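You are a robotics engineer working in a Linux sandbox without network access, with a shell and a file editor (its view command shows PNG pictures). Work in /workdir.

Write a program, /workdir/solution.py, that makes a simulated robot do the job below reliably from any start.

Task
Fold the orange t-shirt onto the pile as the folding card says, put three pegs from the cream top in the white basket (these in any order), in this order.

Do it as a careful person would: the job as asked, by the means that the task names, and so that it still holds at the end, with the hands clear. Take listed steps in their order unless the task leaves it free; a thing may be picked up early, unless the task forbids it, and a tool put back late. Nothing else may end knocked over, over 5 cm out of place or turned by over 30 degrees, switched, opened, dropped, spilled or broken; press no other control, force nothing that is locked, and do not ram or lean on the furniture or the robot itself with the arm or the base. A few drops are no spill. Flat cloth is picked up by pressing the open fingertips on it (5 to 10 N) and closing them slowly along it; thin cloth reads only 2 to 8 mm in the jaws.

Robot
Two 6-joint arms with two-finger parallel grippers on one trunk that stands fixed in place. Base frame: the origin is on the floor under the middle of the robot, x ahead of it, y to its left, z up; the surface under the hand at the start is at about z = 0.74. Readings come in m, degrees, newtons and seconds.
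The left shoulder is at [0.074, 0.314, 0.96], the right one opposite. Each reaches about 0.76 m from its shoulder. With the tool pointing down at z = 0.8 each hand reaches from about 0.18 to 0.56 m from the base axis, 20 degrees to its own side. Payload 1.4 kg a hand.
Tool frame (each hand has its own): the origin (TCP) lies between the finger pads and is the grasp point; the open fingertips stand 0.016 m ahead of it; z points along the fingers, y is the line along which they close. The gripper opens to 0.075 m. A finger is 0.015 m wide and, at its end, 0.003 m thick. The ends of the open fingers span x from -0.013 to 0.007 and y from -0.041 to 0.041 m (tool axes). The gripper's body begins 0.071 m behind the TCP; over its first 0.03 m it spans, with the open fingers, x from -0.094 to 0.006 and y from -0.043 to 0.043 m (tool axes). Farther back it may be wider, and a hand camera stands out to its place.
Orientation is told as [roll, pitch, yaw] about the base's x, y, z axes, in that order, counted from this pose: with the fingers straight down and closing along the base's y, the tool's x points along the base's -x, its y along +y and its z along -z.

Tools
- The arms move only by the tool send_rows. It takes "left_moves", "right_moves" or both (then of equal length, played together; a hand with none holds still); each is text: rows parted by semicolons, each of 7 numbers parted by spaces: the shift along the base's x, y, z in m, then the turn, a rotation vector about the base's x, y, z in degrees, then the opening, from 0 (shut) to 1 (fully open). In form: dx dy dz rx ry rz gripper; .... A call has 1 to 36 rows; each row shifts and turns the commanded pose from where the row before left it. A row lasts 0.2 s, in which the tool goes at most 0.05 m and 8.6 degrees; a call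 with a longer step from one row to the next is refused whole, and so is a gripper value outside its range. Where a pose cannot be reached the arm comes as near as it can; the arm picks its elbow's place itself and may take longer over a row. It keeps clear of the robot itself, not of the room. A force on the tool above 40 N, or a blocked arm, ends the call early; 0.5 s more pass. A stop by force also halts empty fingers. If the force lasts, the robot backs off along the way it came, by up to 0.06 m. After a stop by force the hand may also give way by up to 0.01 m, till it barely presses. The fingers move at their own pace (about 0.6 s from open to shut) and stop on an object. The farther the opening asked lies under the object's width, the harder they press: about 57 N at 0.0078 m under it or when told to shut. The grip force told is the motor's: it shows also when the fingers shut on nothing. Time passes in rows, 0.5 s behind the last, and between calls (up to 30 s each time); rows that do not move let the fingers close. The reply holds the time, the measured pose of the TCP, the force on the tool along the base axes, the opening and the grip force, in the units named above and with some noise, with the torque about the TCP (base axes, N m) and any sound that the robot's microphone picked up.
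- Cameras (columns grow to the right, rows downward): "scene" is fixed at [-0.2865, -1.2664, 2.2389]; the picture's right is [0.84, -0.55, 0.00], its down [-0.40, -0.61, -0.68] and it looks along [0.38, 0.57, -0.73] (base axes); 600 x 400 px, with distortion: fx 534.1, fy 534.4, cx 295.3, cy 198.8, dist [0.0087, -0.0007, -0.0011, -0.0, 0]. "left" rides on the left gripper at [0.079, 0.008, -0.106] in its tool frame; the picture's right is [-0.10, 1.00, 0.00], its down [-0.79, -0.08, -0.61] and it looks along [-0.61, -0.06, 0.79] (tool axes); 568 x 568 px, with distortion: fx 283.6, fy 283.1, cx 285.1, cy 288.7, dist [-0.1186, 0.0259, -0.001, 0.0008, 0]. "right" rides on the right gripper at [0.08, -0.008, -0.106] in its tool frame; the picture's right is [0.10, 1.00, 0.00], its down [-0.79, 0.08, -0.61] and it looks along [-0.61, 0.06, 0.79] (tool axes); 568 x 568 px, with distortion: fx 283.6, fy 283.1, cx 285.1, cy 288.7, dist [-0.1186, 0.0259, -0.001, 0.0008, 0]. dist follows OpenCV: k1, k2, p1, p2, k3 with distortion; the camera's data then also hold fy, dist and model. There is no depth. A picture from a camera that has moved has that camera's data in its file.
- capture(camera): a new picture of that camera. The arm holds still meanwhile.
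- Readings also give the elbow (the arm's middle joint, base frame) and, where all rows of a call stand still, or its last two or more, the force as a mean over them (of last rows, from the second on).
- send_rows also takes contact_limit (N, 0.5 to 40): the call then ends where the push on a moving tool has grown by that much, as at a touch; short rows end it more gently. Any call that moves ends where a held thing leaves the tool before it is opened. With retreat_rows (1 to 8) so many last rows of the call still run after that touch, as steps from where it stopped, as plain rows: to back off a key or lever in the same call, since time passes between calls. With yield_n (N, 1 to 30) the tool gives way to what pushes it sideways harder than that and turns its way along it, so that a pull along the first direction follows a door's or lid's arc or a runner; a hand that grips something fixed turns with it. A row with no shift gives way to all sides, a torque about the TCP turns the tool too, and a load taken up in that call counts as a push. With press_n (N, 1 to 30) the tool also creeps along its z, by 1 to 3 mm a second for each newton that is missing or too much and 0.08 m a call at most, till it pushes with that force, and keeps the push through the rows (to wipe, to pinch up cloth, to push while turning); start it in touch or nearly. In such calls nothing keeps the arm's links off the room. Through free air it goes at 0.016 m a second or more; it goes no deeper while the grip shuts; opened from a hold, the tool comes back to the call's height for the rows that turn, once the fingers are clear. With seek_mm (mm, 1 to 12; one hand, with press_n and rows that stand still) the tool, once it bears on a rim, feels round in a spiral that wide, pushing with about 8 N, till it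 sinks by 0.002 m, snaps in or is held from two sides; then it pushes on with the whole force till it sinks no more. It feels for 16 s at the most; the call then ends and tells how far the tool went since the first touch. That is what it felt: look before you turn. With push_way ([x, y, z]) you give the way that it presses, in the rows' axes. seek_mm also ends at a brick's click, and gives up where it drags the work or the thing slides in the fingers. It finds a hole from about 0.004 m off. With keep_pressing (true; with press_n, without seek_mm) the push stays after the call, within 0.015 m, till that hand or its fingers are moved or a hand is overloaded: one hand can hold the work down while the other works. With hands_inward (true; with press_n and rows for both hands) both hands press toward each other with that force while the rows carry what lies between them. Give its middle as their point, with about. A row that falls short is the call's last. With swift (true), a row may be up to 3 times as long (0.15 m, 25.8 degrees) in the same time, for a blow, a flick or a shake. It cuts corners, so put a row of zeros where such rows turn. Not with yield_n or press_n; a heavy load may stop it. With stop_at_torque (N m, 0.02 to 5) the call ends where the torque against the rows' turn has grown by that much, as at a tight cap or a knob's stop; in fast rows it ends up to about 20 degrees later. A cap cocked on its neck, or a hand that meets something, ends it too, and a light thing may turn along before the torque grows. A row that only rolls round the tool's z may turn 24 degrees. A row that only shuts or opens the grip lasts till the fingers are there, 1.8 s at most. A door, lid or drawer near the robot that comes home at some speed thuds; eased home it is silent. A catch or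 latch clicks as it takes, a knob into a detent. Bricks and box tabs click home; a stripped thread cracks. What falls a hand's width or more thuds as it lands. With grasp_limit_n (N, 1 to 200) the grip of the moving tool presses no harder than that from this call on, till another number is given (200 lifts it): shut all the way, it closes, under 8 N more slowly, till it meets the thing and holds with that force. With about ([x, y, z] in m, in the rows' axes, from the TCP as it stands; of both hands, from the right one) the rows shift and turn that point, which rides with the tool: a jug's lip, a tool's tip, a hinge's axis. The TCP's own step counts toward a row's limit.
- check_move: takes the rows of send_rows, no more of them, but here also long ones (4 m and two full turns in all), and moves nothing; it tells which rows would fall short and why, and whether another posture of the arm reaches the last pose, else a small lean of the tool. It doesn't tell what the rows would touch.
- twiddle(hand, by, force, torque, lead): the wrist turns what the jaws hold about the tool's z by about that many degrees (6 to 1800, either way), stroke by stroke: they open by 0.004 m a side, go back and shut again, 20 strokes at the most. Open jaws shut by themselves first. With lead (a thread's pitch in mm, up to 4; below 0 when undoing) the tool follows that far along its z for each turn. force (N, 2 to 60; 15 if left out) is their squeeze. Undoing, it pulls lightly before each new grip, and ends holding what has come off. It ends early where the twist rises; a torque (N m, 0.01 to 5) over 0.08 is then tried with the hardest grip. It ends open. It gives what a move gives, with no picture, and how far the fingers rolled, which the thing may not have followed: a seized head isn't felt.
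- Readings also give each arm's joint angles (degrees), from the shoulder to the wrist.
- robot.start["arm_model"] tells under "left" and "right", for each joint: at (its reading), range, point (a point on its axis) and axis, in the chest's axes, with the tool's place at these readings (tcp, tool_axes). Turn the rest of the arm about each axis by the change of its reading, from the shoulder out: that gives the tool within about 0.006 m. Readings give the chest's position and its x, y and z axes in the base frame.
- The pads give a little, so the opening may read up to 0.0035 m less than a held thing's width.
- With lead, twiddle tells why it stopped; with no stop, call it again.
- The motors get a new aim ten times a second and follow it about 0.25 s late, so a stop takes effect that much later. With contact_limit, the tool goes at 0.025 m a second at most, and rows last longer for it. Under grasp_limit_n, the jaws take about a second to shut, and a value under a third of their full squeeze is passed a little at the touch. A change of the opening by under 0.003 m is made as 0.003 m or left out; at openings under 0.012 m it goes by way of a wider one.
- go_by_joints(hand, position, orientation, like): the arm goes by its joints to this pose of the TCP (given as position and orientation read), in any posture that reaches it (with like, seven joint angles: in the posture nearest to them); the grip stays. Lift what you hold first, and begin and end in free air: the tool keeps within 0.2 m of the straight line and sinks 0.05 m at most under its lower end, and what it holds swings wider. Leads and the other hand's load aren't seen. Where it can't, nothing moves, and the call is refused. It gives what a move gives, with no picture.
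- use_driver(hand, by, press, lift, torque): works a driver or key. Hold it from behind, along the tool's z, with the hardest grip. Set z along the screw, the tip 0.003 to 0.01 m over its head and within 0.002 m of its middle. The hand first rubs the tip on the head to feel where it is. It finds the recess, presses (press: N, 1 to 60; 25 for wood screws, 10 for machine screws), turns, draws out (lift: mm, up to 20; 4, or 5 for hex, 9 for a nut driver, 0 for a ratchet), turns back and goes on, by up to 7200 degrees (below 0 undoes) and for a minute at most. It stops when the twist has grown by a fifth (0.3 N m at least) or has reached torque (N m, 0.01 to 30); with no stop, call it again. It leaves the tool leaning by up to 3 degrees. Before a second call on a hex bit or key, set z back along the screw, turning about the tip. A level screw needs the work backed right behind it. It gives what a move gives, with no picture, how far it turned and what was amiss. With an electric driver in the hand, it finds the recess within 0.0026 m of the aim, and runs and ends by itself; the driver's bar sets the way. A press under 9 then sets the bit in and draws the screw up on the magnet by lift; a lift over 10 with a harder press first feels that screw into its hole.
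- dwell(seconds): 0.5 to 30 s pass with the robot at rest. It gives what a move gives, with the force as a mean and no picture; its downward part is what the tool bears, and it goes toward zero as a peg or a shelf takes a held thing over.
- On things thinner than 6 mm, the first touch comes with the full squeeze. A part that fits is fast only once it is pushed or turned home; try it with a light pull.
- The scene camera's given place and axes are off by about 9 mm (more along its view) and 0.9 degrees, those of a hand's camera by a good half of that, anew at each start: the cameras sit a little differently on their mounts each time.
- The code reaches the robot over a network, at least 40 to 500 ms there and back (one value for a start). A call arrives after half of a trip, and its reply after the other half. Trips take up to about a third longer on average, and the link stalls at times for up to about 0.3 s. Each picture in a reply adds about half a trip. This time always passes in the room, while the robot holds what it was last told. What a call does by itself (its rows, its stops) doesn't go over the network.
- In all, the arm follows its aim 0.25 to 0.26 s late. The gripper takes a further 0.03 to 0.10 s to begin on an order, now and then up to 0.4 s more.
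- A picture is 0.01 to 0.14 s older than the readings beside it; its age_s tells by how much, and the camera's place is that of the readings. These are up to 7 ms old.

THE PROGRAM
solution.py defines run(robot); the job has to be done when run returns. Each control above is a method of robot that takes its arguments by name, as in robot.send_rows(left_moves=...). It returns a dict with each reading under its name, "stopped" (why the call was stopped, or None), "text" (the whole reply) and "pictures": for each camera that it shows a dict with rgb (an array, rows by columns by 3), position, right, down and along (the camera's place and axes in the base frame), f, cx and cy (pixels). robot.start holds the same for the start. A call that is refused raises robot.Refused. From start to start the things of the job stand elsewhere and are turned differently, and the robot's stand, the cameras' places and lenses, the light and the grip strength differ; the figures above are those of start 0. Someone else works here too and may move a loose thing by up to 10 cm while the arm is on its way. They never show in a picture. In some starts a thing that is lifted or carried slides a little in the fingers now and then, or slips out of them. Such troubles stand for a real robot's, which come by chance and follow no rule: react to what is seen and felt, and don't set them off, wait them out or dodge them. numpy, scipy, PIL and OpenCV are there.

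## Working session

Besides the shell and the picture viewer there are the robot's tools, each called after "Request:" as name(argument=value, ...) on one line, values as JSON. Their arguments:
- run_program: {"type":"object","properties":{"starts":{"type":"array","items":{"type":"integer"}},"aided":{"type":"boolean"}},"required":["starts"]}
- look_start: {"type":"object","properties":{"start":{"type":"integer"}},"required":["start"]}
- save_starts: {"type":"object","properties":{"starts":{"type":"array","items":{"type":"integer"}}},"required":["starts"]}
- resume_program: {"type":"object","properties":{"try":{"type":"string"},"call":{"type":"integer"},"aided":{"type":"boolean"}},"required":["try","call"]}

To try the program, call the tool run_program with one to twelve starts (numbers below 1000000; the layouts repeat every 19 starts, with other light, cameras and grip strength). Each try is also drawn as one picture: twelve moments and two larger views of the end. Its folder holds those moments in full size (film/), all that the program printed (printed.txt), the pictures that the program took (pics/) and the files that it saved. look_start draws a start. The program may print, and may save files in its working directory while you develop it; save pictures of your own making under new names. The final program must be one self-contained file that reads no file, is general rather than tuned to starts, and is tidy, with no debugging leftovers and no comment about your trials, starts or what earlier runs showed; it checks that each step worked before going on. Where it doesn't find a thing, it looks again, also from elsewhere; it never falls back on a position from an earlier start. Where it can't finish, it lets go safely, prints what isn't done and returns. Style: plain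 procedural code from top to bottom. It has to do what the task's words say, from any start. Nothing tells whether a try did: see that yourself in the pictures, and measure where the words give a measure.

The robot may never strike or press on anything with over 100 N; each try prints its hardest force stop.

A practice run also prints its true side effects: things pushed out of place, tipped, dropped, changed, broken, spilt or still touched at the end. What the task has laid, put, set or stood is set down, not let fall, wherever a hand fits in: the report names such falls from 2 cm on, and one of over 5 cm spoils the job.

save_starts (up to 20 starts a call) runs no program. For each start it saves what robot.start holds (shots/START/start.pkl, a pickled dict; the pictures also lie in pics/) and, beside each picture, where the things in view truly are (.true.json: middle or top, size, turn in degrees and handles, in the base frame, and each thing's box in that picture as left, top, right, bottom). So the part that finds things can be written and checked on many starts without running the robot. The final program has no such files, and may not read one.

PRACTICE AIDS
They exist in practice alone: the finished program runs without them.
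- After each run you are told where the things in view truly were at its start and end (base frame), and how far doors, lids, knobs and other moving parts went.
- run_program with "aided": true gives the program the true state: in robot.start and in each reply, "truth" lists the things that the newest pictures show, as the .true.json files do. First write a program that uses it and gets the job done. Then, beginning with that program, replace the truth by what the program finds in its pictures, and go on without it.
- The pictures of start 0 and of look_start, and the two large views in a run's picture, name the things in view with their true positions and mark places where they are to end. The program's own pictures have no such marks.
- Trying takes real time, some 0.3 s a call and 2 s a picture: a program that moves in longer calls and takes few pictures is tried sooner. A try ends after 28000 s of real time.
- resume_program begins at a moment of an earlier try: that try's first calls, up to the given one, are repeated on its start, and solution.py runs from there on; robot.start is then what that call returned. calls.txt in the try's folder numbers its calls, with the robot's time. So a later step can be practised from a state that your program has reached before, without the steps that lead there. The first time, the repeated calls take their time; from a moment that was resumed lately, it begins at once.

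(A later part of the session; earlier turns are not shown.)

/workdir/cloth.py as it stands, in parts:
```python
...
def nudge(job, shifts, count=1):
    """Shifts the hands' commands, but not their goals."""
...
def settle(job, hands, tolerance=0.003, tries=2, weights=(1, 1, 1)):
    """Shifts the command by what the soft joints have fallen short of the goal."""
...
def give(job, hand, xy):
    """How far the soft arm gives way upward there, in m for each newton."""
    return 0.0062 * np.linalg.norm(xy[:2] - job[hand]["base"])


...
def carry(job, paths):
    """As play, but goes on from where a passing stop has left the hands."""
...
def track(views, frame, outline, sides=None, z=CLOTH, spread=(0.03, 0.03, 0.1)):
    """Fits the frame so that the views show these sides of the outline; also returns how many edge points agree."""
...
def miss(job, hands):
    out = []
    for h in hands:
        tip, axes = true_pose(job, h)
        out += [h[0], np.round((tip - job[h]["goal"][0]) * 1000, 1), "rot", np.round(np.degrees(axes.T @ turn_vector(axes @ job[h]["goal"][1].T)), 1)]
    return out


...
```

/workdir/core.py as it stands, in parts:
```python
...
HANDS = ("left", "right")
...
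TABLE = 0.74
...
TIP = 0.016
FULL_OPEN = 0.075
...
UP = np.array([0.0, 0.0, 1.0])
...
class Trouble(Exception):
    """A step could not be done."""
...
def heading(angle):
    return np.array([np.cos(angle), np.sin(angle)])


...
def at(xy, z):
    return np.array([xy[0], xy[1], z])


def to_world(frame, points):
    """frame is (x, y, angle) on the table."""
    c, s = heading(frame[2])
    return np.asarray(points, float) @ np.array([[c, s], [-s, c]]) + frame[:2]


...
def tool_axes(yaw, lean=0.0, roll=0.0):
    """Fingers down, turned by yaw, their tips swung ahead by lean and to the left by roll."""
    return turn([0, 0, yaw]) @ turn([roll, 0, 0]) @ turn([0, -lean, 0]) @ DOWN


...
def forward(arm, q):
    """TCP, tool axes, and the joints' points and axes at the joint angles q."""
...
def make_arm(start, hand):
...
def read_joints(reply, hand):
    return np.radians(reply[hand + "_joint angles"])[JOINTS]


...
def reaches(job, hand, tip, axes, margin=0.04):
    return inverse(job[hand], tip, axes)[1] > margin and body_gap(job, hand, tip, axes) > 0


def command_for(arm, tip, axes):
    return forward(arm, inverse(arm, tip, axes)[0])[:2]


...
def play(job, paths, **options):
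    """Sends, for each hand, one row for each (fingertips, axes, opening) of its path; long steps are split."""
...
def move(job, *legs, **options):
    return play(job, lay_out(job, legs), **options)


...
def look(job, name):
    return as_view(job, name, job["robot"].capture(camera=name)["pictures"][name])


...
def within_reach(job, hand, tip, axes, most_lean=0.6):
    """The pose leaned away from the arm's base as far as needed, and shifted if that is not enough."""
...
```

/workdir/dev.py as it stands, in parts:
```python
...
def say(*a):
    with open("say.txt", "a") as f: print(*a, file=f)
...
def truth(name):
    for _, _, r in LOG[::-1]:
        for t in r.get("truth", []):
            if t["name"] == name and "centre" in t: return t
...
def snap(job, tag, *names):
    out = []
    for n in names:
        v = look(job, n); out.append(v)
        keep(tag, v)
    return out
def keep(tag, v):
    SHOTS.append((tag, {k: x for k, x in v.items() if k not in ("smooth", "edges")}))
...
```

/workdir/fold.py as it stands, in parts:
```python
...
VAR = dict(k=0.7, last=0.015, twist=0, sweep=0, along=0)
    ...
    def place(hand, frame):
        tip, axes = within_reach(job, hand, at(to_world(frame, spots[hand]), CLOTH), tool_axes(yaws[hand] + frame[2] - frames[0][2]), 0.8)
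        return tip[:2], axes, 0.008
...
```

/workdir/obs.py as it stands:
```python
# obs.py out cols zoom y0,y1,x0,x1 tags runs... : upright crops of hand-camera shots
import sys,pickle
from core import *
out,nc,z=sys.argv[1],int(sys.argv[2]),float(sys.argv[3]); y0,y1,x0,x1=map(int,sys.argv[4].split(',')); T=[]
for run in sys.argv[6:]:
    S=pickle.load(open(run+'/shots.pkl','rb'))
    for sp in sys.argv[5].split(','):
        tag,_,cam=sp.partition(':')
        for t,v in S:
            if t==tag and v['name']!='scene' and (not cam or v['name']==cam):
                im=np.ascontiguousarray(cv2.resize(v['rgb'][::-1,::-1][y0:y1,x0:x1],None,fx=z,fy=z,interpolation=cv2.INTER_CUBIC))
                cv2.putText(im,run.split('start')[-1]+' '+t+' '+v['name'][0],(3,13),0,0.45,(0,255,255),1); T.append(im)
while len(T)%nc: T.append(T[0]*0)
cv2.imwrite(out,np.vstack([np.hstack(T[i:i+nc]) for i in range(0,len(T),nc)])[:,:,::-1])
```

```bash
cd /workdir; cat > clear.py <<'EOF'
import pickle,sys,glob
from core import *
def bones(arm,q):
    tcp,tool,P,D=forward(arm,q)
    w=P[4]+D[4]*((P[5]-P[4])@D[4])
    return {'upper':(P[1],P[2]),'fore':(P[2],P[3]),'link':(P[3],w),'hand':(w,tcp-0.09*tool[:,2]),'body':(tcp+tool@[-0.05,0,-0.1],tcp+tool@[0,0,-0.1]),'cam':(tcp+tool@[0.08,0,-0.106],)*2,'tip':(tcp,tcp)}
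def dist(a,b):
    s=np.linspace(0,1,15)[:,None]; A=a[0]+s*(a[1]-a[0]);B=b[0]+s*(b[1]-b[0]); return np.linalg.norm(A[:,None]-B,axis=-1).min()
for run in sorted(glob.glob('runs/013*')):
    L=pickle.load(open(run+'/log.pkl','rb')); st=L[0][2]; arm={h:make_arm(st,h) for h in HANDS}; n=0
    for i,(a,b,c) in enumerate(L):
        if 'left_joint angles' not in c: continue
        B={h:bones(arm[h],read_joints(c,h)) for h in HANDS}
        d=sorted((round(dist(x,y),3),k,m) for k,x in B['left'].items() for m,y in B['right'].items())
        meet='other arm' in c['text']
        if (meet and n<3) or (not meet and d[0][0]<0.15 and n<3): print(run[-8:],i,'MEET' if meet else 'ok',[(float(a),b,c) for a,b,c in d[:4]]); n+=meet
EOF
python3 clear.py
```

```text
start113 50 ok [(0.145, 'body', 'cam'), (0.168, 'hand', 'cam'), (0.168, 'link', 'cam'), (0.17, 'body', 'body')]
start113 51 ok [(0.143, 'body', 'cam'), (0.164, 'hand', 'cam'), (0.164, 'link', 'cam'), (0.168, 'body', 'body')]
start113 52 ok [(0.143, 'body', 'cam'), (0.163, 'hand', 'cam'), (0.163, 'link', 'cam'), (0.168, 'body', 'body')]
start113 53 MEET [(0.09, 'fore', 'fore'), (0.09, 'link', 'fore'), (0.127, 'fore', 'upper'), (0.127, 'link', 'upper')]
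start113 54 MEET [(0.09, 'fore', 'fore'), (0.09, 'link', 'fore'), (0.127, 'fore', 'upper'), (0.127, 'link', 'upper')]
start113 58 ok [(0.114, 'tip', 'tip'), (0.119, 'body', 'body'), (0.155, 'body', 'tip'), (0.156, 'body', 'hand')]
start113 59 ok [(0.115, 'tip', 'tip'), (0.125, 'body', 'body'), (0.156, 'body', 'tip'), (0.162, 'body', 'hand')]
start113 60 ok [(0.091, 'tip', 'tip'), (0.114, 'body', 'body'), (0.142, 'body', 'tip'), (0.151, 'body', 'hand')]
start113 61 ok [(0.097, 'tip', 'tip'), (0.118, 'body', 'body'), (0.146, 'body', 'tip'), (0.155, 'body', 'hand')]
start113 62 ok [(0.092, 'tip', 'tip'), (0.115, 'body', 'body'), (0.144, 'body', 'tip'), (0.152, 'body', 'hand')]
start113 63 ok [(0.092, 'tip', 'tip'), (0.115, 'body', 'body'), (0.142, 'body', 'tip'), (0.152, 'body', 'hand')]
start113 64 ok [(0.092, 'tip', 'tip'), (0.114, 'body', 'body'), (0.142, 'body', 'tip'), (0.151, 'body', 'hand')]
start113 65 ok [(0.125, 'tip', 'tip'), (0.161, 'body', 'body'), (0.168, 'tip', 'body'), (0.183, 'body', 'tip')]
start113 66 ok [(0.139, 'tip', 'tip'), (0.183, 'tip', 'body'), (0.184, 'body', 'body'), (0.199, 'body', 'tip')]
start113 68 ok [(0.13, 'tip', 'tip'), (0.187, 'body', 'tip'), (0.188, 'tip', 'body'), (0.19, 'body', 'body')]
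start113 73 MEET [(0.134, 'body', 'body'), (0.141, 'tip', 'body'), (0.154, 'body', 'hand'), (0.154, 'body', 'link')]
_start17 60 MEET [(0.147, 'fore', 'fore'), (0.147, 'fore', 'link'), (0.15, 'link', 'link'), (0.151, 'link', 'hand')]
_start17 61 ok [(0.147, 'fore', 'link'), (0.151, 'fore', 'fore'), (0.151, 'hand', 'body'), (0.151, 'link', 'body')]
_start17 65 ok [(0.149, 'body', 'body'), (0.153, 'tip', 'tip'), (0.187, 'body', 'hand'), (0.187, 'body', 'tip')]
_start17 66 ok [(0.142, 'body', 'body'), (0.145, 'tip', 'tip'), (0.179, 'body', 'hand'), (0.179, 'hand', 'body')]
_start17 67 ok [(0.116, 'tip', 'tip'), (0.126, 'body', 'body'), (0.161, 'tip', 'body'), (0.164, 'body', 'hand')]
_start17 68 ok [(0.112, 'tip', 'tip'), (0.124, 'body', 'body'), (0.16, 'tip', 'body'), (0.162, 'body', 'hand')]
_start17 69 ok [(0.113, 'tip', 'tip'), (0.125, 'body', 'body'), (0.16, 'tip', 'body'), (0.163, 'body', 'hand')]
_start17 70 ok [(0.113, 'tip', 'tip'), (0.124, 'body', 'body'), (0.159, 'tip', 'body'), (0.162, 'body', 'hand')]
_start19 53 MEET [(0.114, 'fore', 'fore'), (0.114, 'fore', 'link'), (0.124, 'link', 'fore'), (0.124, 'link', 'link')]
_start19 54 ok [(0.11, 'fore', 'fore'), (0.11, 'fore', 'link'), (0.122, 'link', 'fore'), (0.122, 'link', 'link')]
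_start19 55 MEET [(0.111, 'fore', 'fore'), (0.111, 'fore', 'link'), (0.119, 'link', 'fore'), (0.119, 'link', 'link')]
_start19 58 MEET [(0.111, 'fore', 'fore'), (0.111, 'fore', 'link'), (0.117, 'link', 'fore'), (0.117, 'link', 'link')]
_start35 64 ok [(0.082, 'fore', 'fore'), (0.082, 'link', 'fore'), (0.121, 'hand', 'fore'), (0.146, 'fore', 'upper')]
_start35 65 ok [(0.08, 'fore', 'fore'), (0.08, 'link', 'fore'), (0.121, 'hand', 'fore'), (0.146, 'fore', 'upper')]
_start35 66 ok [(0.075, 'fore', 'fore'), (0.075, 'link', 'fore'), (0.113, 'hand', 'fore'), (0.137, 'fore', 'upper')]
_start35 67 MEET [(0.118, 'fore', 'fore'), (0.118, 'link', 'fore'), (0.133, 'body', 'body'), (0.133, 'body', 'hand')]
_start35 70 MEET [(0.128, 'fore', 'fore'), (0.128, 'link', 'fore'), (0.138, 'body', 'body'), (0.139, 'body', 'hand')]
_start35 71 ok [(0.133, 'fore', 'fore'), (0.133, 'link', 'fore'), (0.139, 'body', 'body'), (0.139, 'body', 'hand')]
_start35 72 ok [(0.136, 'fore', 'fore'), (0.136, 'link', 'fore'), (0.139, 'body', 'body'), (0.139, 'body', 'hand')]
_start35 73 ok [(0.136, 'fore', 'fore'), (0.136, 'link', 'fore'), (0.139, 'body', 'body'), (0.14, 'body', 'hand')]
_start35 74 ok [(0.135, 'fore', 'fore'), (0.135, 'link', 'fore'), (0.137, 'body', 'body'), (0.137, 'body', 'hand')]
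_start35 75 ok [(0.135, 'fore', 'fore'), (0.135, 'link', 'fore'), (0.137, 'body', 'body'), (0.137, 'body', 'hand')]
_start41 54 ok [(0.089, 'fore', 'fore'), (0.089, 'link', 'fore'), (0.126, 'fore', 'link'), (0.126, 'link', 'link')]
_start41 55 ok [(0.087, 'fore', 'fore'), (0.087, 'link', 'fore'), (0.127, 'fore', 'link'), (0.127, 'hand', 'fore')]
_start41 56 ok [(0.083, 'fore', 'fore'), (0.083, 'link', 'fore'), (0.121, 'hand', 'fore'), (0.126, 'fore', 'link')]
_start41 57 MEET [(0.099, 'fore', 'fore'), (0.099, 'link', 'fore'), (0.116, 'fore', 'link'), (0.116, 'link', 'link')]
_start41 60 MEET [(0.105, 'fore', 'fore'), (0.105, 'link', 'fore'), (0.121, 'fore', 'link'), (0.121, 'link', 'link')]
_start41 61 ok [(0.109, 'fore', 'fore'), (0.109, 'link', 'fore'), (0.124, 'fore', 'link'), (0.124, 'link', 'link')]
_start41 62 ok [(0.109, 'fore', 'fore'), (0.109, 'link', 'fore'), (0.123, 'fore', 'link'), (0.123, 'link', 'link')]
_start41 63 ok [(0.111, 'fore', 'fore'), (0.111, 'link', 'fore'), (0.123, 'fore', 'link'), (0.123, 'link', 'link')]
_start41 64 ok [(0.109, 'fore', 'fore'), (0.109, 'link', 'fore'), (0.122, 'fore', 'link'), (0.122, 'link', 'link')]
_start41 65 ok [(0.109, 'fore', 'fore'), (0.109, 'link', 'fore'), (0.122, 'fore', 'link'), (0.122, 'link', 'link')]
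_start41 66 MEET [(0.118, 'fore', 'fore'), (0.118, 'link', 'fore'), (0.131, 'fore', 'link'), (0.131, 'link', 'link')]
_start94 51 ok [(0.143, 'body', 'cam'), (0.166, 'hand', 'cam'), (0.166, 'link', 'cam'), (0.168, 'body', 'body')]
_start94 52 ok [(0.142, 'body', 'cam'), (0.162, 'hand', 'cam'), (0.162, 'link', 'cam'), (0.167, 'body', 'body')]
_start94 53 MEET [(0.096, 'fore', 'fore'), (0.096, 'link', 'fore'), (0.127, 'fore', 'upper'), (0.127, 'link', 'upper')]
_start94 54 MEET [(0.096, 'fore', 'fore'), (0.096, 'link', 'fore'), (0.128, 'fore', 'upper'), (0.128, 'link', 'upper')]
_start94 58 ok [(0.127, 'tip', 'tip'), (0.129, 'body', 'body'), (0.163, 'body', 'tip'), (0.166, 'hand', 'body')]
_start94 59 ok [(0.125, 'tip', 'tip'), (0.129, 'body', 'body'), (0.162, 'body', 'tip'), (0.167, 'body', 'hand')]
_start94 60 ok [(0.09, 'tip', 'tip'), (0.111, 'body', 'body'), (0.138, 'body', 'tip'), (0.147, 'body', 'hand')]
_start94 61 ok [(0.09, 'tip', 'tip'), (0.111, 'body', 'body'), (0.138, 'body', 'tip'), (0.147, 'body', 'hand')]
_start94 62 ok [(0.089, 'tip', 'tip'), (0.111, 'body', 'body'), (0.138, 'body', 'tip'), (0.147, 'body', 'hand')]
_start94 63 ok [(0.087, 'tip', 'tip'), (0.11, 'body', 'body'), (0.134, 'body', 'tip'), (0.145, 'body', 'hand')]
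_start94 64 ok [(0.143, 'tip', 'tip'), (0.183, 'body', 'body'), (0.183, 'tip', 'body'), (0.201, 'tip', 'hand')]
_start94 65 ok [(0.144, 'tip', 'tip'), (0.183, 'tip', 'body'), (0.185, 'body', 'body'), (0.201, 'tip', 'hand')]
_start94 72 MEET [(0.157, 'tip', 'body'), (0.159, 'body', 'body'), (0.169, 'body', 'hand'), (0.169, 'body', 'link')]
```

View /workdir/runs/013_start17/film.png

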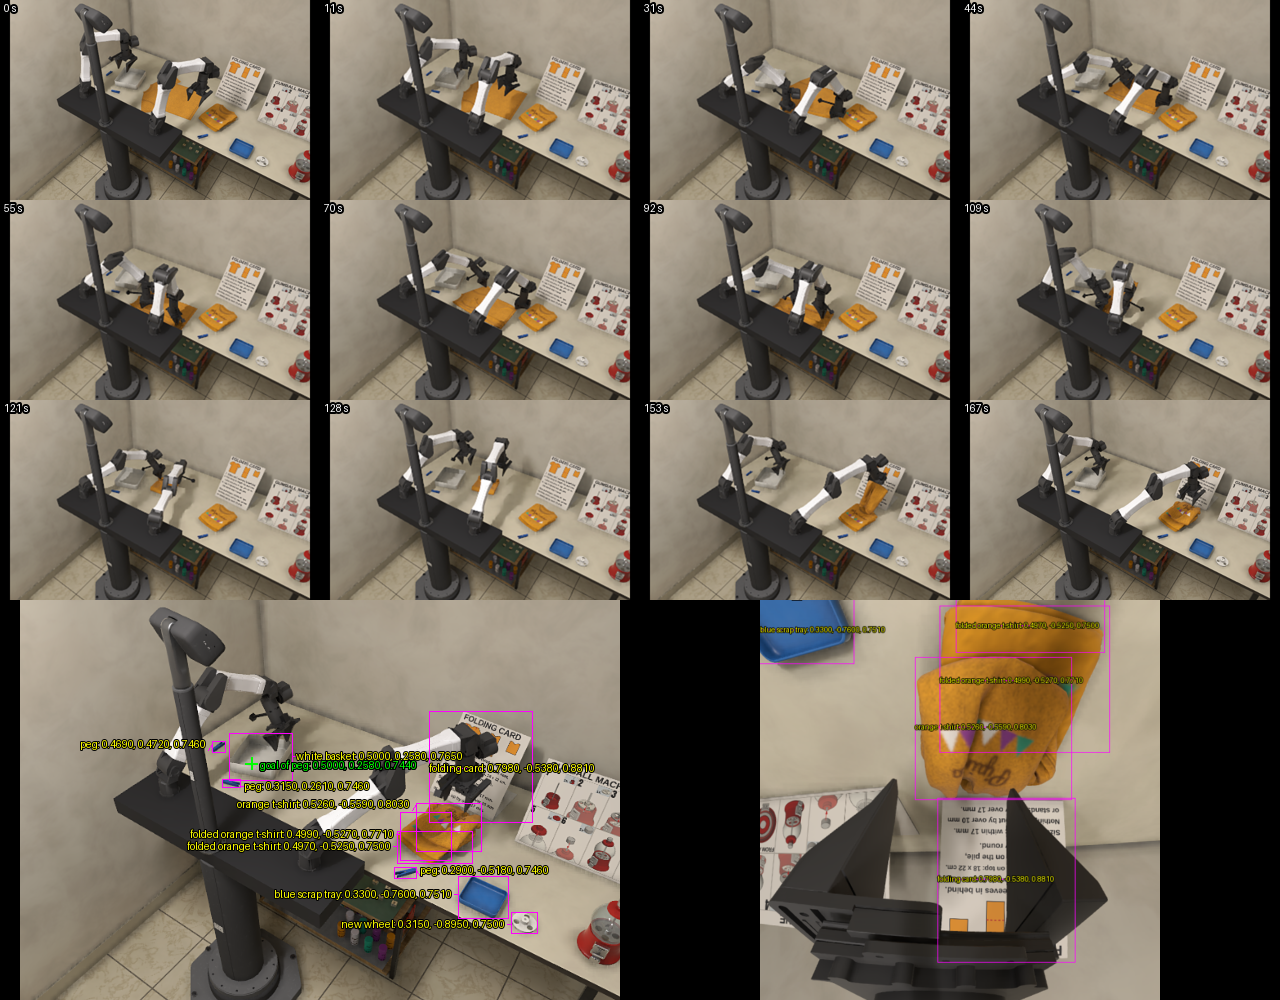

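```bash
cd /workdir; python3 obs.py v/a.png 3 1.5 60,360,110,470 pick0,pick1,pick2 runs/013_start94 runs/013_start113 runs/013_start17;  python3 obs.py v/b.png 3 1.4 0,330,100,470 done runs/013_start17 runs/011_start16
```

```text
(no output)
```

View /workdir/v/a.png

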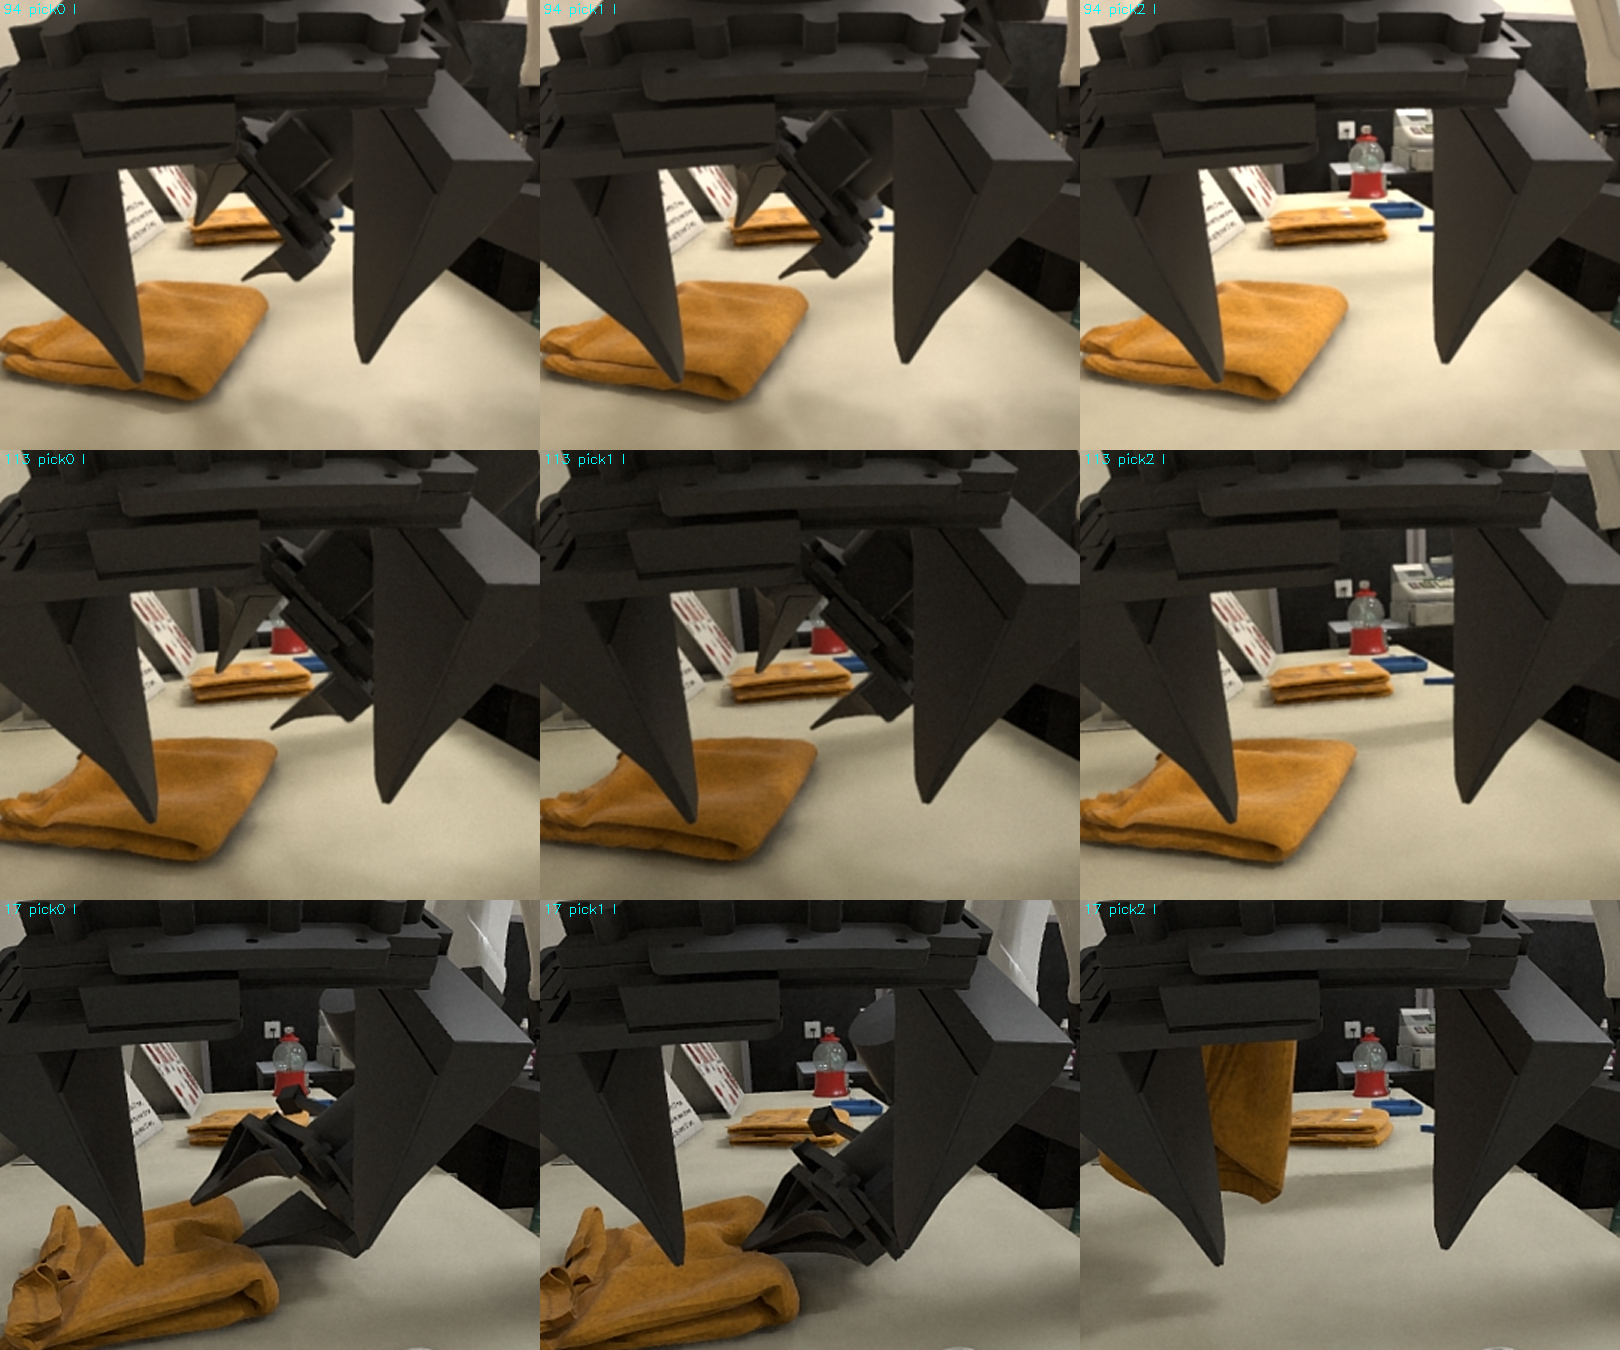

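```bash
cd /workdir; for s in 17 35 41; do grep -A30 "MARK half" runs/013_start$s/say.txt | cut -c1-200 | head -20; done; grep -E "PACKET|TURNED" runs/013_start17/say.txt
```

```text
MARK half call 77
  #78 send_rows [] t=131.0 wall=942 stop=None | l [0.5062, 0.1589, 0.8682] F[-1.9, 0.3, 0.6] w0.0749 0.1
  #79 send_rows [] t=135.0 wall=951 stop=None | r [0.5143, -0.0454, 0.8077] F[-1.3, -1.6, 2.1] w0.0552 0.1
  #80 send_rows [] t=135.8 wall=959 stop=None | r [0.5143, -0.0402, 0.8044] F[-2.5, -3.1, 4.7] w0.0552 0.0
  #81 send_rows [] t=136.6 wall=968 stop=None | r [0.5141, -0.0371, 0.8041] F[-1.6, -2.1, 5.9] w0.0552 0.0
scoop r [5.1 2.6 6.9] rot [3.4 0.9 0. ]
  #83 send_rows [] t=144.0 wall=1088 stop=None | r [0.5245, -0.0295, 0.7854] F[-2.1, -2.2, 5.2] w0.0036 21.0
SCOOPED 0.0036 [-2.1, -2.2, 5.2]
  #85 send_rows [] t=147.4 wall=1116 stop=None | r [0.567, -0.0328, 1.0732] F[-5.9, -3.7, -3.1] w0.0031 19.3
  #87 send_rows [] t=153.1 wall=1161 stop=None | r [0.5788, -0.5697, 1.0526] F[-7.9, 4.1, -4.2] w0.0026 17.0
  #88 send_rows [] t=153.9 wall=1167 stop=None | r [0.5933, -0.5748, 1.0676] F[-7.0, 4.2, -3.3] w0.0026 16.5
over pile r [ 7.8 -8.4 11.8] rot [-1.5 -1.  -1.7]
lay lean 0.1
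  #90 send_rows [] t=157.7 wall=1196 stop=None | r [0.4218, -0.5385, 0.8126] F[5.8, -2.8, 0.5] w0.0029 16.8
  #91 send_rows [] t=158.5 wall=1203 stop=None | r [0.4201, -0.5364, 0.8176] F[4.2, -2.6, 1.8] w0.0026 16.6
laid r [ 6.  -3.6  1.5] rot [-2.  -0.3 -0.5]
  #93 send_rows [] t=161.2 wall=1227 stop=None | r [0.3726, -0.5234, 0.8695] F[0.2, 0.3, -1.5] w0.0478 0.0
  #94 send_rows [] t=164.5 wall=1234 stop=None | r [0.4759, -0.5488, 0.9712] F[-6.6, 4.0, -3.1] w0.0749 0.1
  #96 send_rows [] t=165.6 wall=1237 stop=None | r [0.4995, -0.5037, 0.9774] F[-0.2, -0.5, 1.3] w0.0749 0.0
  #98 send_rows [] t=167.1 wall=1240 stop=None | r [0.4599, -0.5953, 0.9679] F[4.5, -3.3, 2.1] w0.0749 0.1
MARK half call 82
  #83 send_rows [] t=135.9 wall=787 stop=None | l [0.4871, 0.1414, 0.8845] F[-0.5, -0.2, 1.5] w0.0749 0.1
  #84 send_rows [] t=139.3 wall=791 stop=None | r [0.4809, -0.0685, 0.785] F[0.3, 1.1, 1.4] w0.0554 0.0
  #85 send_rows [] t=140.2 wall=794 stop=None | r [0.4843, -0.0672, 0.771] F[0.4, 0.1, 3.3] w0.0551 0.0
  #86 send_rows [] t=141.0 wall=802 stop=None | r [0.4859, -0.0682, 0.7704] F[0.4, 1.7, 3.6] w0.0551 0.1
scoop r [4.9 3.1 2.9] rot [ 1.8 -2.8  1. ]
  #88 send_rows [] t=148.5 wall=887 stop=None | r [0.4954, -0.0776, 0.7541] F[-3.8, -3.0, 3.1] w0.004 10.9
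SCOOPED 0.004 [-3.8, -3.0, 3.1]
  #90 send_rows [] t=152.0 wall=924 stop=None | r [0.5483, -0.0848, 1.0229] F[0.1, 0.3, -1.9] w0.004 10.3
  #92 send_rows [] t=157.8 wall=979 stop=None | r [0.5726, -0.5468, 1.0387] F[-3.2, 2.0, -1.4] w0.0036 9.9
  #93 send_rows [] t=158.6 wall=989 stop=None | r [0.5795, -0.551, 1.0349] F[-0.4, 0.3, 0.1] w0.0036 10.0
over pile r [ 1.9 -0.3  8.2] rot [ 0.4 -2.4 -0.5]
lay lean 0.8
  #95 send_rows [] t=162.5 wall=1076 stop=None | r [0.4002, -0.4784, 0.8106] F[0.5, 0.3, 2.0] w0.0036 10.0
  #96 send_rows [] t=163.4 wall=1084 stop=None | r [0.3982, -0.4784, 0.7967] F[1.7, -0.5, 2.7] w0.0036 9.9
laid r [ 1.  -0.1  0. ] rot [ 0.7 -2.3  0.8]
  #98 send_rows [] t=165.6 wall=1104 stop=None | r [0.3777, -0.4712, 0.8728] F[0.5, 1.0, -0.8] w0.0485 0.0
  #99 send_rows [] t=168.9 wall=1110 stop=None | r [0.4686, -0.5036, 0.9822] F[-3.5, 1.2, -1.5] w0.0723 0.1
  #101 send_rows [] t=170.1 wall=1114 stop=None | r [0.4846, -0.461, 0.9819] F[-3.3, 1.1, -0.7] w0.0723 0.0
  #103 send_rows [] t=171.8 wall=1117 stop=None | r [0.4458, -0.5458, 0.9763] F[0.9, -0.9, 1.8] w0.0723 0.1
MARK half call 71
  #72 send_rows [] t=107.3 wall=745 stop=None | l [0.4636, 0.2303, 0.8601] F[3.1, 0.2, 0.4] w0.0749 0.1
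  #73 send_rows [] t=111.0 wall=751 stop=None | r [0.4427, 0.0065, 0.7758] F[-0.7, -2.1, 1.7] w0.054 0.1
  #74 send_rows [] t=111.9 wall=758 stop=None | r [0.4432, 0.0073, 0.7755] F[-0.9, -3.9, 3.9] w0.054 0.0
  #75 send_rows [] t=112.7 wall=766 stop=None | r [0.4443, 0.0097, 0.7753] F[-1.5, -4.3, 3.3] w0.054 0.0
scoop r [ 2.1 -0.6  1.3] rot [-0.3  0.3  0.1]
  #77 send_rows [] t=116.4 wall=799 stop=None | r [0.4731, 0.0064, 0.7587] F[0.0, -2.4, 2.7] w0.0008 53.4
SCOOPED 0.0008 [0.0, -2.4, 2.7]
  #79 send_rows [] t=119.7 wall=835 stop=None | r [0.5223, -0.0155, 1.0152] F[0.8, 0.7, -1.2] w0.0008 53.0
  #81 send_rows [] t=125.4 wall=879 stop=None | r [0.4744, -0.3857, 1.0235] F[6.0, -1.9, 2.0] w0.0008 52.8
  #82 send_rows [] t=126.2 wall=887 stop=None | r [0.4755, -0.384, 1.0356] F[-1.4, 0.0, -2.8] w0.0008 53.1
over pile r [ 1.4 -2.2 -1.4] rot [ 0.1  0.  -1.4]
lay lean 0.1999999999999995
  #84 send_rows [] t=130.4 wall=920 stop=None | r [0.2874, -0.4179, 0.8103] F[0.6, 0.5, 1.7] w0.0008 52.7
  #85 send_rows [] t=131.2 wall=928 stop=None | r [0.2869, -0.4172, 0.8072] F[4.1, -1.5, 1.7] w0.0008 52.8
laid r [ 5.7 -3.9 -1.9] rot [-1.7 -0.6 -0.3]
  #87 send_rows [] t=133.5 wall=949 stop=None | r [0.2447, -0.4257, 0.8627] F[0.0, 0.1, -0.1] w0.0479 0.0
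  #88 send_rows [] t=136.8 wall=955 stop=None | r [0.3526, -0.4029, 0.962] F[-3.6, 1.2, -0.7] w0.0726 0.0
  #90 send_rows [] t=138.0 wall=958 stop=None | r [0.3466, -0.3596, 0.9584] F[3.8, -1.8, 2.1] w0.0726 0.0
  #92 send_rows [] t=139.5 wall=961 stop=None | r [0.3546, -0.4505, 0.9572] F[-4.3, 1.3, -2.5] w0.0726 0.1
TURNED [ 10.1748 -22.2487 112.5006] [0.0976 0.0868] [0.0978 0.0866]
PACKET [ 30.0599   4.3021 -22.4672] 161
```

View /workdir/v/b.png

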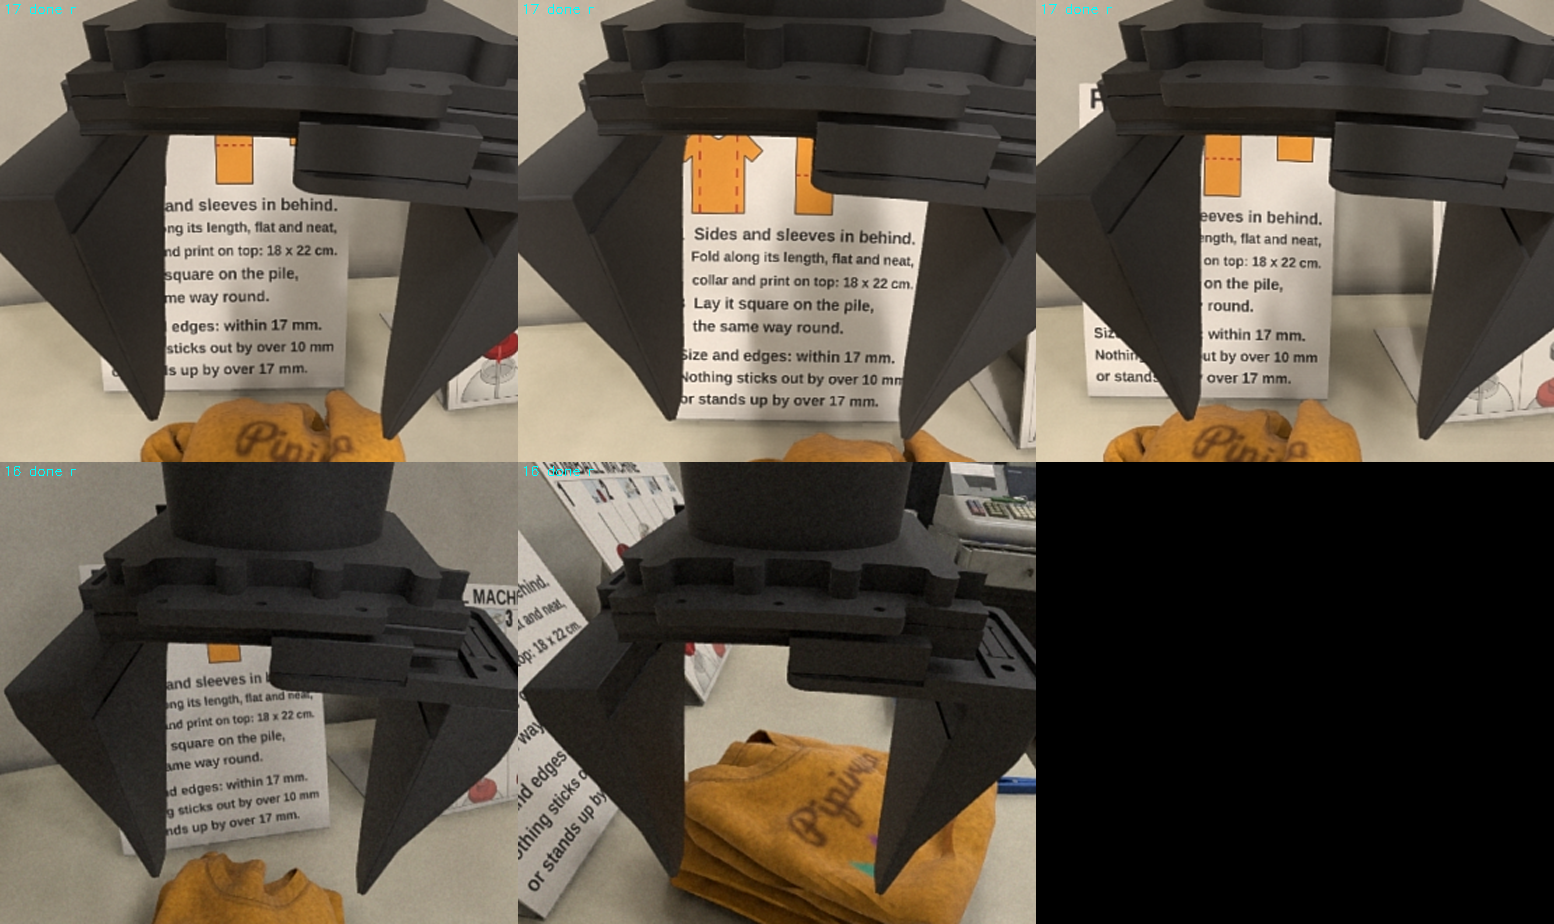

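```bash
cd /workdir
cat > xfer.py <<'EOF'


PACKET = np.array([[0, 0.092], [0.225, 0.092], [0.225, -0.092], [0, -0.092]])
PILE_TOP = TABLE + 0.042


def view_pose(job, hand, xy, yaw, height=0.34):
    """A pose from which the hand's camera, so high over the table, shows this place clear of the fingers."""
    for lean in np.arange(0, 1.0, 0.04):
        axes = tool_axes(yaw, lean)
        camera = at(xy - height * np.tan(lean + 0.22) * heading(yaw), TABLE + height)
        tip = camera + axes @ [-0.08, 0, 0.106 + TIP]
        if reaches(job, hand, tip, axes, 0.08):
            return tip, axes
    raise Trouble("a place cannot be looked at")


def look_at(job, hand, xy, yaw, height=0.34, tag=None):
    move(job, (0.045, {hand: view_pose(job, hand, xy, yaw, height) + (1.0,)}), (0.045, {}))
    view = look(job, hand)
    keep(tag, view)
    return view


def measure_packet(views, packet):
    fitted, n = track(views, packet, PACKET, np.array([True, False, True, True]), z=TABLE + 0.013)
    say("PACKET", (fitted - packet) * 1000, n)
    return fitted


def leaning(way, lean):
    """Tool axes with the fingertips swung along the way by lean, one finger under the other, the camera on the right."""
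    return tool_axes(way + np.pi / 2, 0.0, -lean)


def lag_of(job, hand):
    return job[hand]["command"][0] - command_for(job[hand], *job[hand]["goal"])[0]


def scoop(job, packet):
    """Takes the packet by its fold: one finger goes under it while the other comes down on top."""
    hand, lean = "right", VAR["scoop"]
    axes = leaning(packet[2], lean)
    across = np.array([np.cos(lean), np.sin(lean)])

    def pose(u, z, opening):
        """From the lower fingertip's place."""
        u, z = np.array([u, z]) + (opening / 2 + 0.002) * across
        return at(to_world(packet, [u, 0]), z), axes, opening / FULL_OPEN
    upper, first = VAR["bite"], -0.008
    wide = min((upper - first) / across[0], 0.074)
    move(job, (0.045, {hand: pose(first, TABLE + 0.06, wide)}), (0.02, {hand: pose(first, TABLE + 0.008, wide)}))
    settle(job, [hand], tolerance=0.002, weights=(1, 1, 0))
    nudge(job, {hand: -UP * (0.008 + 4 * give(job, hand, packet[:2]))}, 3)
    job[hand]["goal"] = pose(first, TABLE, wide)[:2]
    say("scoop", *miss(job, [hand]))
    lag = lag_of(job, hand)
    snap(job, "pick0", "left")
    last = first + VAR["under"]
    steps = [pose(first + s * (last - first), TABLE, wide + s * (0.010 - wide)) for s in np.linspace(0, 1, 8)[1:]]
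    steps += [steps[-1][:2] + (0.0,)]
    play(job, {hand: [(tip + lag, a, g) for tip, a, g in steps]})
    say("SCOOPED", job["reply"][hand + "_width"], job["reply"][hand + "_force"], *miss(job, [hand]))
    snap(job, "pick1", "left")


def lay_on_pile(job, packet, pile):
    hand, length = "right", 0.2
    high = PILE_TOP + length + 0.03
    begin_xy = to_world(packet, [0.10, 0])
    lean0 = VAR["scoop"]
    carry(job, {hand: [within_reach(job, hand, at(to_world(packet, [0.025 + 0.075 * s ** 1.5, 0]), TABLE + 0.005 + s * (high - TABLE)), leaning(packet[2] - 0.3 * s ** 3, lean0 * (1 - s)), 0.8) + (0.0,)
                       for s in np.linspace(0, 1, 12)[1:]]})
    snap(job, "pick2", "left")
    yaw = packet[2] + np.pi / 2 - 0.3
    final = pile[2] - np.pi / 2
    far_xy = to_world(pile, [VAR["far"], 0])
    carry(job, {hand: [within_reach(job, hand, at(begin_xy + s * (far_xy - begin_xy), high), tool_axes(yaw + s * (final - yaw)), 1.0) + (0.0,) for s in np.linspace(0, 1, 24)[1:]]})
    settle(job, [hand], tries=1)
    say("over pile", *miss(job, [hand]))
    snap(job, "lay0", "left", "scene")
    end_u = -0.112 + VAR["held"]
    end = at(to_world(pile, [end_u, 0]), PILE_TOP + VAR["low"])
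    last = next((lean for lean in np.arange(VAR["lay"], 0, -0.05)
                 if all(reaches(job, hand, end - at(back * heading(pile[2]), 0), tool_axes(final, 0, lean), 0.1) for back in (0, 0.035))), 0.0)
    say("lay lean", last)
    path = []
    for t in np.linspace(0, np.pi / 2, 14):
        u = VAR["far"] - (VAR["far"] - end_u - 0.012) * np.sin(t) ** (2 / 1.3)
        z = PILE_TOP + 0.025 + (length - 0.025) * max(np.cos(t), 0) ** (2 / 1.3)
        path.append(within_reach(job, hand, at(to_world(pile, [u, 0]), z), tool_axes(final, 0, last * np.sin(t)), 1.0) + (0.0,))
    path.append((end, tool_axes(final, 0, last), 0.0))
    carry(job, {hand: path[:7]})
    snap(job, "lay1", "left")
    carry(job, {hand: path[7:]})
    settle(job, [hand], tries=1)
    say("laid", *miss(job, [hand]))
    snap(job, "lay2", "left")
    lag = lag_of(job, hand)
    tip, axes = job[hand]["goal"]
    across = at(np.cos(last) * heading(pile[2]), np.sin(last))
    back = -at(heading(pile[2]), 0)
    steps = [(tip + lag + across * w / 2 * np.sin(last) + back * d + UP * z, axes, (w + 0.008) / FULL_OPEN)
             for w, d, z in ((0.01, 0, 0), (0.025, 0, 0), (0.04, 0, 0), (0.04, 0.012, 0.002), (0.04, 0.026, 0.005), (0.04, 0.035, 0.02), (0.04, 0.035, 0.06))]
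    play(job, {hand: steps})
    snap(job, "lay3", "left")


def final_views(job, pile, tag):
    for dy in (0, 0.3, -0.3):
        look_at(job, "right", pile[:2], pile[2] + dy, 0.32, tag)
    t = truth("orange t-shirt")
    say("DONE", tag, t and (round(t["top_z"] - 0.782, 4), round(t["centre"][2] - 0.782, 4)))
    snap(job, tag + "side", "left")


def pat(job, pile, spots, force=5):
    hand = "right"
    for u, v, a, b in spots:
        tip, axes = within_reach(job, hand, at(to_world(pile, [u, v]), PILE_TOP + 0.012), tool_axes(pile[2]), 0.8)
        down = tip - UP * force * give(job, hand, tip)
        move(job, (0.045, {hand: (tip + 0.05 * UP, axes, a)}), (0.02, {hand: (down, None, None)}), (0.02, {hand: (down, None, b)}), (0.02, {}), (0.03, {hand: (tip + 0.05 * UP, axes, None)}))
EOF
cat > e12.py <<'EOF'


def observer(job, xy):
    move(job, (0.045, {"left": within_reach(job, "left", np.array([xy[0], xy[1] + 0.33, 0.86]), tool_axes(-1.62, 0.55)) + (1.0,)}))


VARIANTS = [dict(scoop=0.87, bite=0.035, under=0.036, far=0.11, held=0.026, low=0.012, lay=0.8),
            dict(scoop=0.15, bite=0.036, under=0.022, far=0.11, held=0.026, low=0.012, lay=0.8),
            dict(scoop=0.55, bite=0.040, under=0.030, far=0.11, held=0.030, low=0.012, lay=0.3)]


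def run(robot):
    n, job, extra = pickle.load(open("/workdir/runs/013_start113/mark_half.pkl", "rb"))
    job.update(robot=robot, reply=robot.start)
    VAR.update(VARIANTS[(int(os.getcwd().split("/")[-1][:3]) - 14) % len(VARIANTS)])
    say("variant", VAR)
    packet, pile = extra["shirt"], job["pile"]
    observer(job, packet[:2])
    packet = measure_packet([look_at(job, "right", to_world(packet, [0.09, 0]), packet[2], tag="packet")], packet)
    scoop(job, packet)
    lay_on_pile(job, packet, pile)
    final_views(job, pile, "done")
    pat(job, pile, [(u, 0, 0.8, 1.0) for u in (-0.085, -0.02, 0.06)])
    final_views(job, pile, "done2")
EOF
cat core.py cloth.py fold.py half.py xfer.py e12.py dev.py > solution.py; grep MARK runs/013_start113/say.txt; sed -n 66,76p runs/013_start113/calls.txt | cut -c1-100; python3 -c "
import ast;ast.parse(open('solution.py').read())"
```

```text
MARK survey call 20
MARK near call 31
MARK slid call 39
MARK far call 48
MARK far call 48
MARK turned call 57
MARK half call 71
66 115.4 s send_rows
67 115.5 s capture
68 117.6 s send_rows
69 121.7 s send_rows
70 121.7 s capture
71 121.9 s capture
72 124.8 s send_rows
73 128.2 s send_rows
74 128.3 s capture
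75 129.1 s send_rows
76 129.2 s capture
```

Request:
resume_program(try="013_start113", call=71, aided=true)

```text
start 113: the program ran to its end; ended at 175 s after 39 calls; force stops 0; side effects: none; picture: runs/014_start113/film.png
truly, at the start (base frame, m): orange t-shirt middle [0.465, -0.142, 0.742], its own corners (two of the hem, then the upper outer ends) [[0.314, 0.101, 0.742], [0.647, 0.078, 0.742], [0.708, -0.273, 0.743], [0.205, -0.239, 0.743]], the middle of its top edge [0.451, -0.344, 0.742], 100% lying open; peg middle [0.423, 0.54, 0.746], turned 53.0 degrees; white basket top [0.458, 0.337, 0.744], turned -64.0 degrees; peg middle [0.237, 0.428, 0.746], turned 135.0 degrees; peg middle [0.235, -0.567, 0.746], turned 168.0 degrees; folded orange t-shirt middle [0.453, -0.576, 0.771], turned -89.0 degrees; folded orange t-shirt middle [0.451, -0.573, 0.75], turned -91.0 degrees; white basket middle [0.458, 0.337, 0.765], turned -64.0 degrees; blue scrap tray middle [0.28, -0.76, 0.751], turned -90.0 degrees
truly, at the end (base frame, m): orange t-shirt middle [0.462, -0.562, 0.794], its own corners (two of the hem, then the upper outer ends) [[0.498, -0.567, 0.784], [0.503, -0.606, 0.783], [0.515, -0.545, 0.794], [0.543, -0.468, 0.746]], the middle of its top edge [0.542, -0.562, 0.785], 30% lying open; peg middle [0.423, 0.54, 0.746], turned 53.0 degrees; white basket top [0.458, 0.337, 0.744], turned -64.0 degrees; peg middle [0.237, 0.428, 0.746], turned 135.0 degrees; peg middle [0.235, -0.567, 0.746], turned 168.0 degrees; white basket middle [0.458, 0.337, 0.765], turned -64.0 degrees; folded orange t-shirt middle [0.451, -0.576, 0.771], turned -89.0 degrees; folded orange t-shirt middle [0.449, -0.573, 0.75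], turned -91.0 degrees; blue scrap tray middle [0.28, -0.76, 0.751], turned -90.0 degrees; folding card middle [0.731, -0.561, 0.881], turned -98.0 degrees; new wheel middle [0.265, -0.895, 0.75], turned -90.0 degrees
```

```bash
cd /workdir; ls runs | tail -3; d=$(ls -d runs/014*); cut -c1-200 $d/say.txt | grep -v "^  #"; tail -1 $d/say.txt
```

```text
013_start41
013_start94
014_start113
variant {'k': 0.7, 'last': 0.015, 'twist': 0, 'sweep': 0, 'along': 0, 'scoop': 0.87, 'bite': 0.035, 'under': 0.036, 'far': 0.11, 'held': 0.026, 'low': 0.012, 'lay': 0.8}
PACKET [ 3.2613 -1.1405  0.6474] 142
scoop r [0.9 1.8 2.4] rot [ 0.4  0.3 -1.7]
SCOOPED 0.004 [-2.8, -2.6, 6.2] r [-1.4 14.7 14. ] rot [ 1.9  0.6 -1. ]
over pile r [17.8 -7.9 28.7] rot [-4.1 -2.6 -3.8]
lay lean 0.8
laid r [-0.9  3.5 -1.8] rot [-0.9  0.1 -2.3]
DONE done (0.049, 0.015)
DONE done2 (0.041, 0.012)
DONE done2 (0.041, 0.012)
```

```bash
cd /workdir; cut -c1-170 runs/014_start113/say.txt | grep "^  #"; python3 obs.py v/a.png 4 1.1 60,400,110,470 pick0,pick1,pick2,lay0,lay1,lay2,lay3,doneside runs/014_start113;  python3 obs.py v/b.png 3 1.2 250,568,70,500 done,done2 runs/014_start113
```

```text
  #1 send_rows [] t=125.0 wall=874 stop=None | l [0.4634, 0.2134, 0.8666] F[0.1, 0.7, 1.7] w0.0751 0.1
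  #2 send_rows [] t=126.6 wall=876 stop=None | r [0.4678, -0.0957, 0.9947] F[-3.0, -1.7, -1.1] w0.0749 0.0
  #4 send_rows [] t=130.5 wall=882 stop=None | r [0.4624, -0.0909, 0.7917] F[0.3, -1.2, 1.7] w0.0659 0.1
  #5 send_rows [] t=131.3 wall=885 stop=None | r [0.4676, -0.1056, 0.79] F[-0.1, 0.5, 0.7] w0.0659 0.1
  #6 send_rows [] t=132.5 wall=893 stop=None | r [0.4701, -0.1038, 0.7853] F[-4.4, 0.6, 7.6] w0.0657 0.1
  #8 send_rows [] t=135.6 wall=917 stop=None | r [0.4912, -0.1109, 0.7643] F[-2.8, -2.6, 6.2] w0.004 56.0
  #10 send_rows [] t=138.7 wall=948 stop=None | r [0.5525, -0.1381, 1.0304] F[4.3, 1.6, 2.9] w0.004 55.8
  #12 send_rows [] t=144.2 wall=999 stop=None | r [0.5328, -0.5702, 1.0193] F[-4.0, 1.8, -2.5] w0.0038 56.2
  #13 send_rows [] t=145.0 wall=1005 stop=None | r [0.5643, -0.5909, 1.0634] F[-2.2, 1.9, -1.7] w0.0038 56.1
  #16 send_rows [] t=147.7 wall=1031 stop=None | r [0.4363, -0.5838, 0.9206] F[3.9, -4.4, -0.8] w0.0038 56.4
  #18 send_rows [] t=150.0 wall=1055 stop=None | r [0.3356, -0.589, 0.8102] F[0.4, -0.2, 3.3] w0.0038 56.2
  #19 send_rows [] t=150.8 wall=1062 stop=None | r [0.3406, -0.5959, 0.8066] F[-1.0, 4.3, 2.6] w0.0038 56.0
  #21 send_rows [] t=153.0 wall=1084 stop=None | r [0.3174, -0.5988, 0.867] F[0.2, 1.0, -0.7] w0.0484 0.2
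  #23 send_rows [] t=156.3 wall=1090 stop=None | r [0.4093, -0.5777, 0.9703] F[-5.3, 4.2, -3.4] w0.0751 0.1
  #25 send_rows [] t=157.9 wall=1093 stop=None | r [0.4004, -0.5956, 0.965] F[3.5, -2.3, 2.1] w0.0751 0.1
  #27 send_rows [] t=159.9 wall=1097 stop=None | r [0.4072, -0.571, 0.9645] F[-1.3, 0.7, 0.3] w0.0751 0.1
  #30 send_rows [] t=163.4 wall=1121 stop=None | r [0.3565, -0.5787, 0.8417] F[0.4, -0.5, -1.4] w0.0751 0.1
  #31 send_rows [] t=166.4 wall=1145 stop=None | r [0.4194, -0.5763, 0.837] F[0.4, 0.2, -1.9] w0.0749 0.1
  #32 send_rows [] t=169.4 wall=1173 stop=None | r [0.504, -0.5767, 0.8595] F[-4.6, 2.9, -1.3] w0.0749 0.0
  #33 send_rows [] t=171.0 wall=1176 stop=None | r [0.4119, -0.5868, 0.9565] F[4.2, -3.4, 1.5] w0.0749 0.0
  #35 send_rows [] t=172.6 wall=1180 stop=None | r [0.4012, -0.5978, 0.9598] F[3.0, -2.8, 0.9] w0.0749 0.1
  #37 send_rows [] t=174.6 wall=1184 stop=None | r [0.4081, -0.5721, 0.958] F[3.8, -4.0, 1.3] w0.0749 0.2
```

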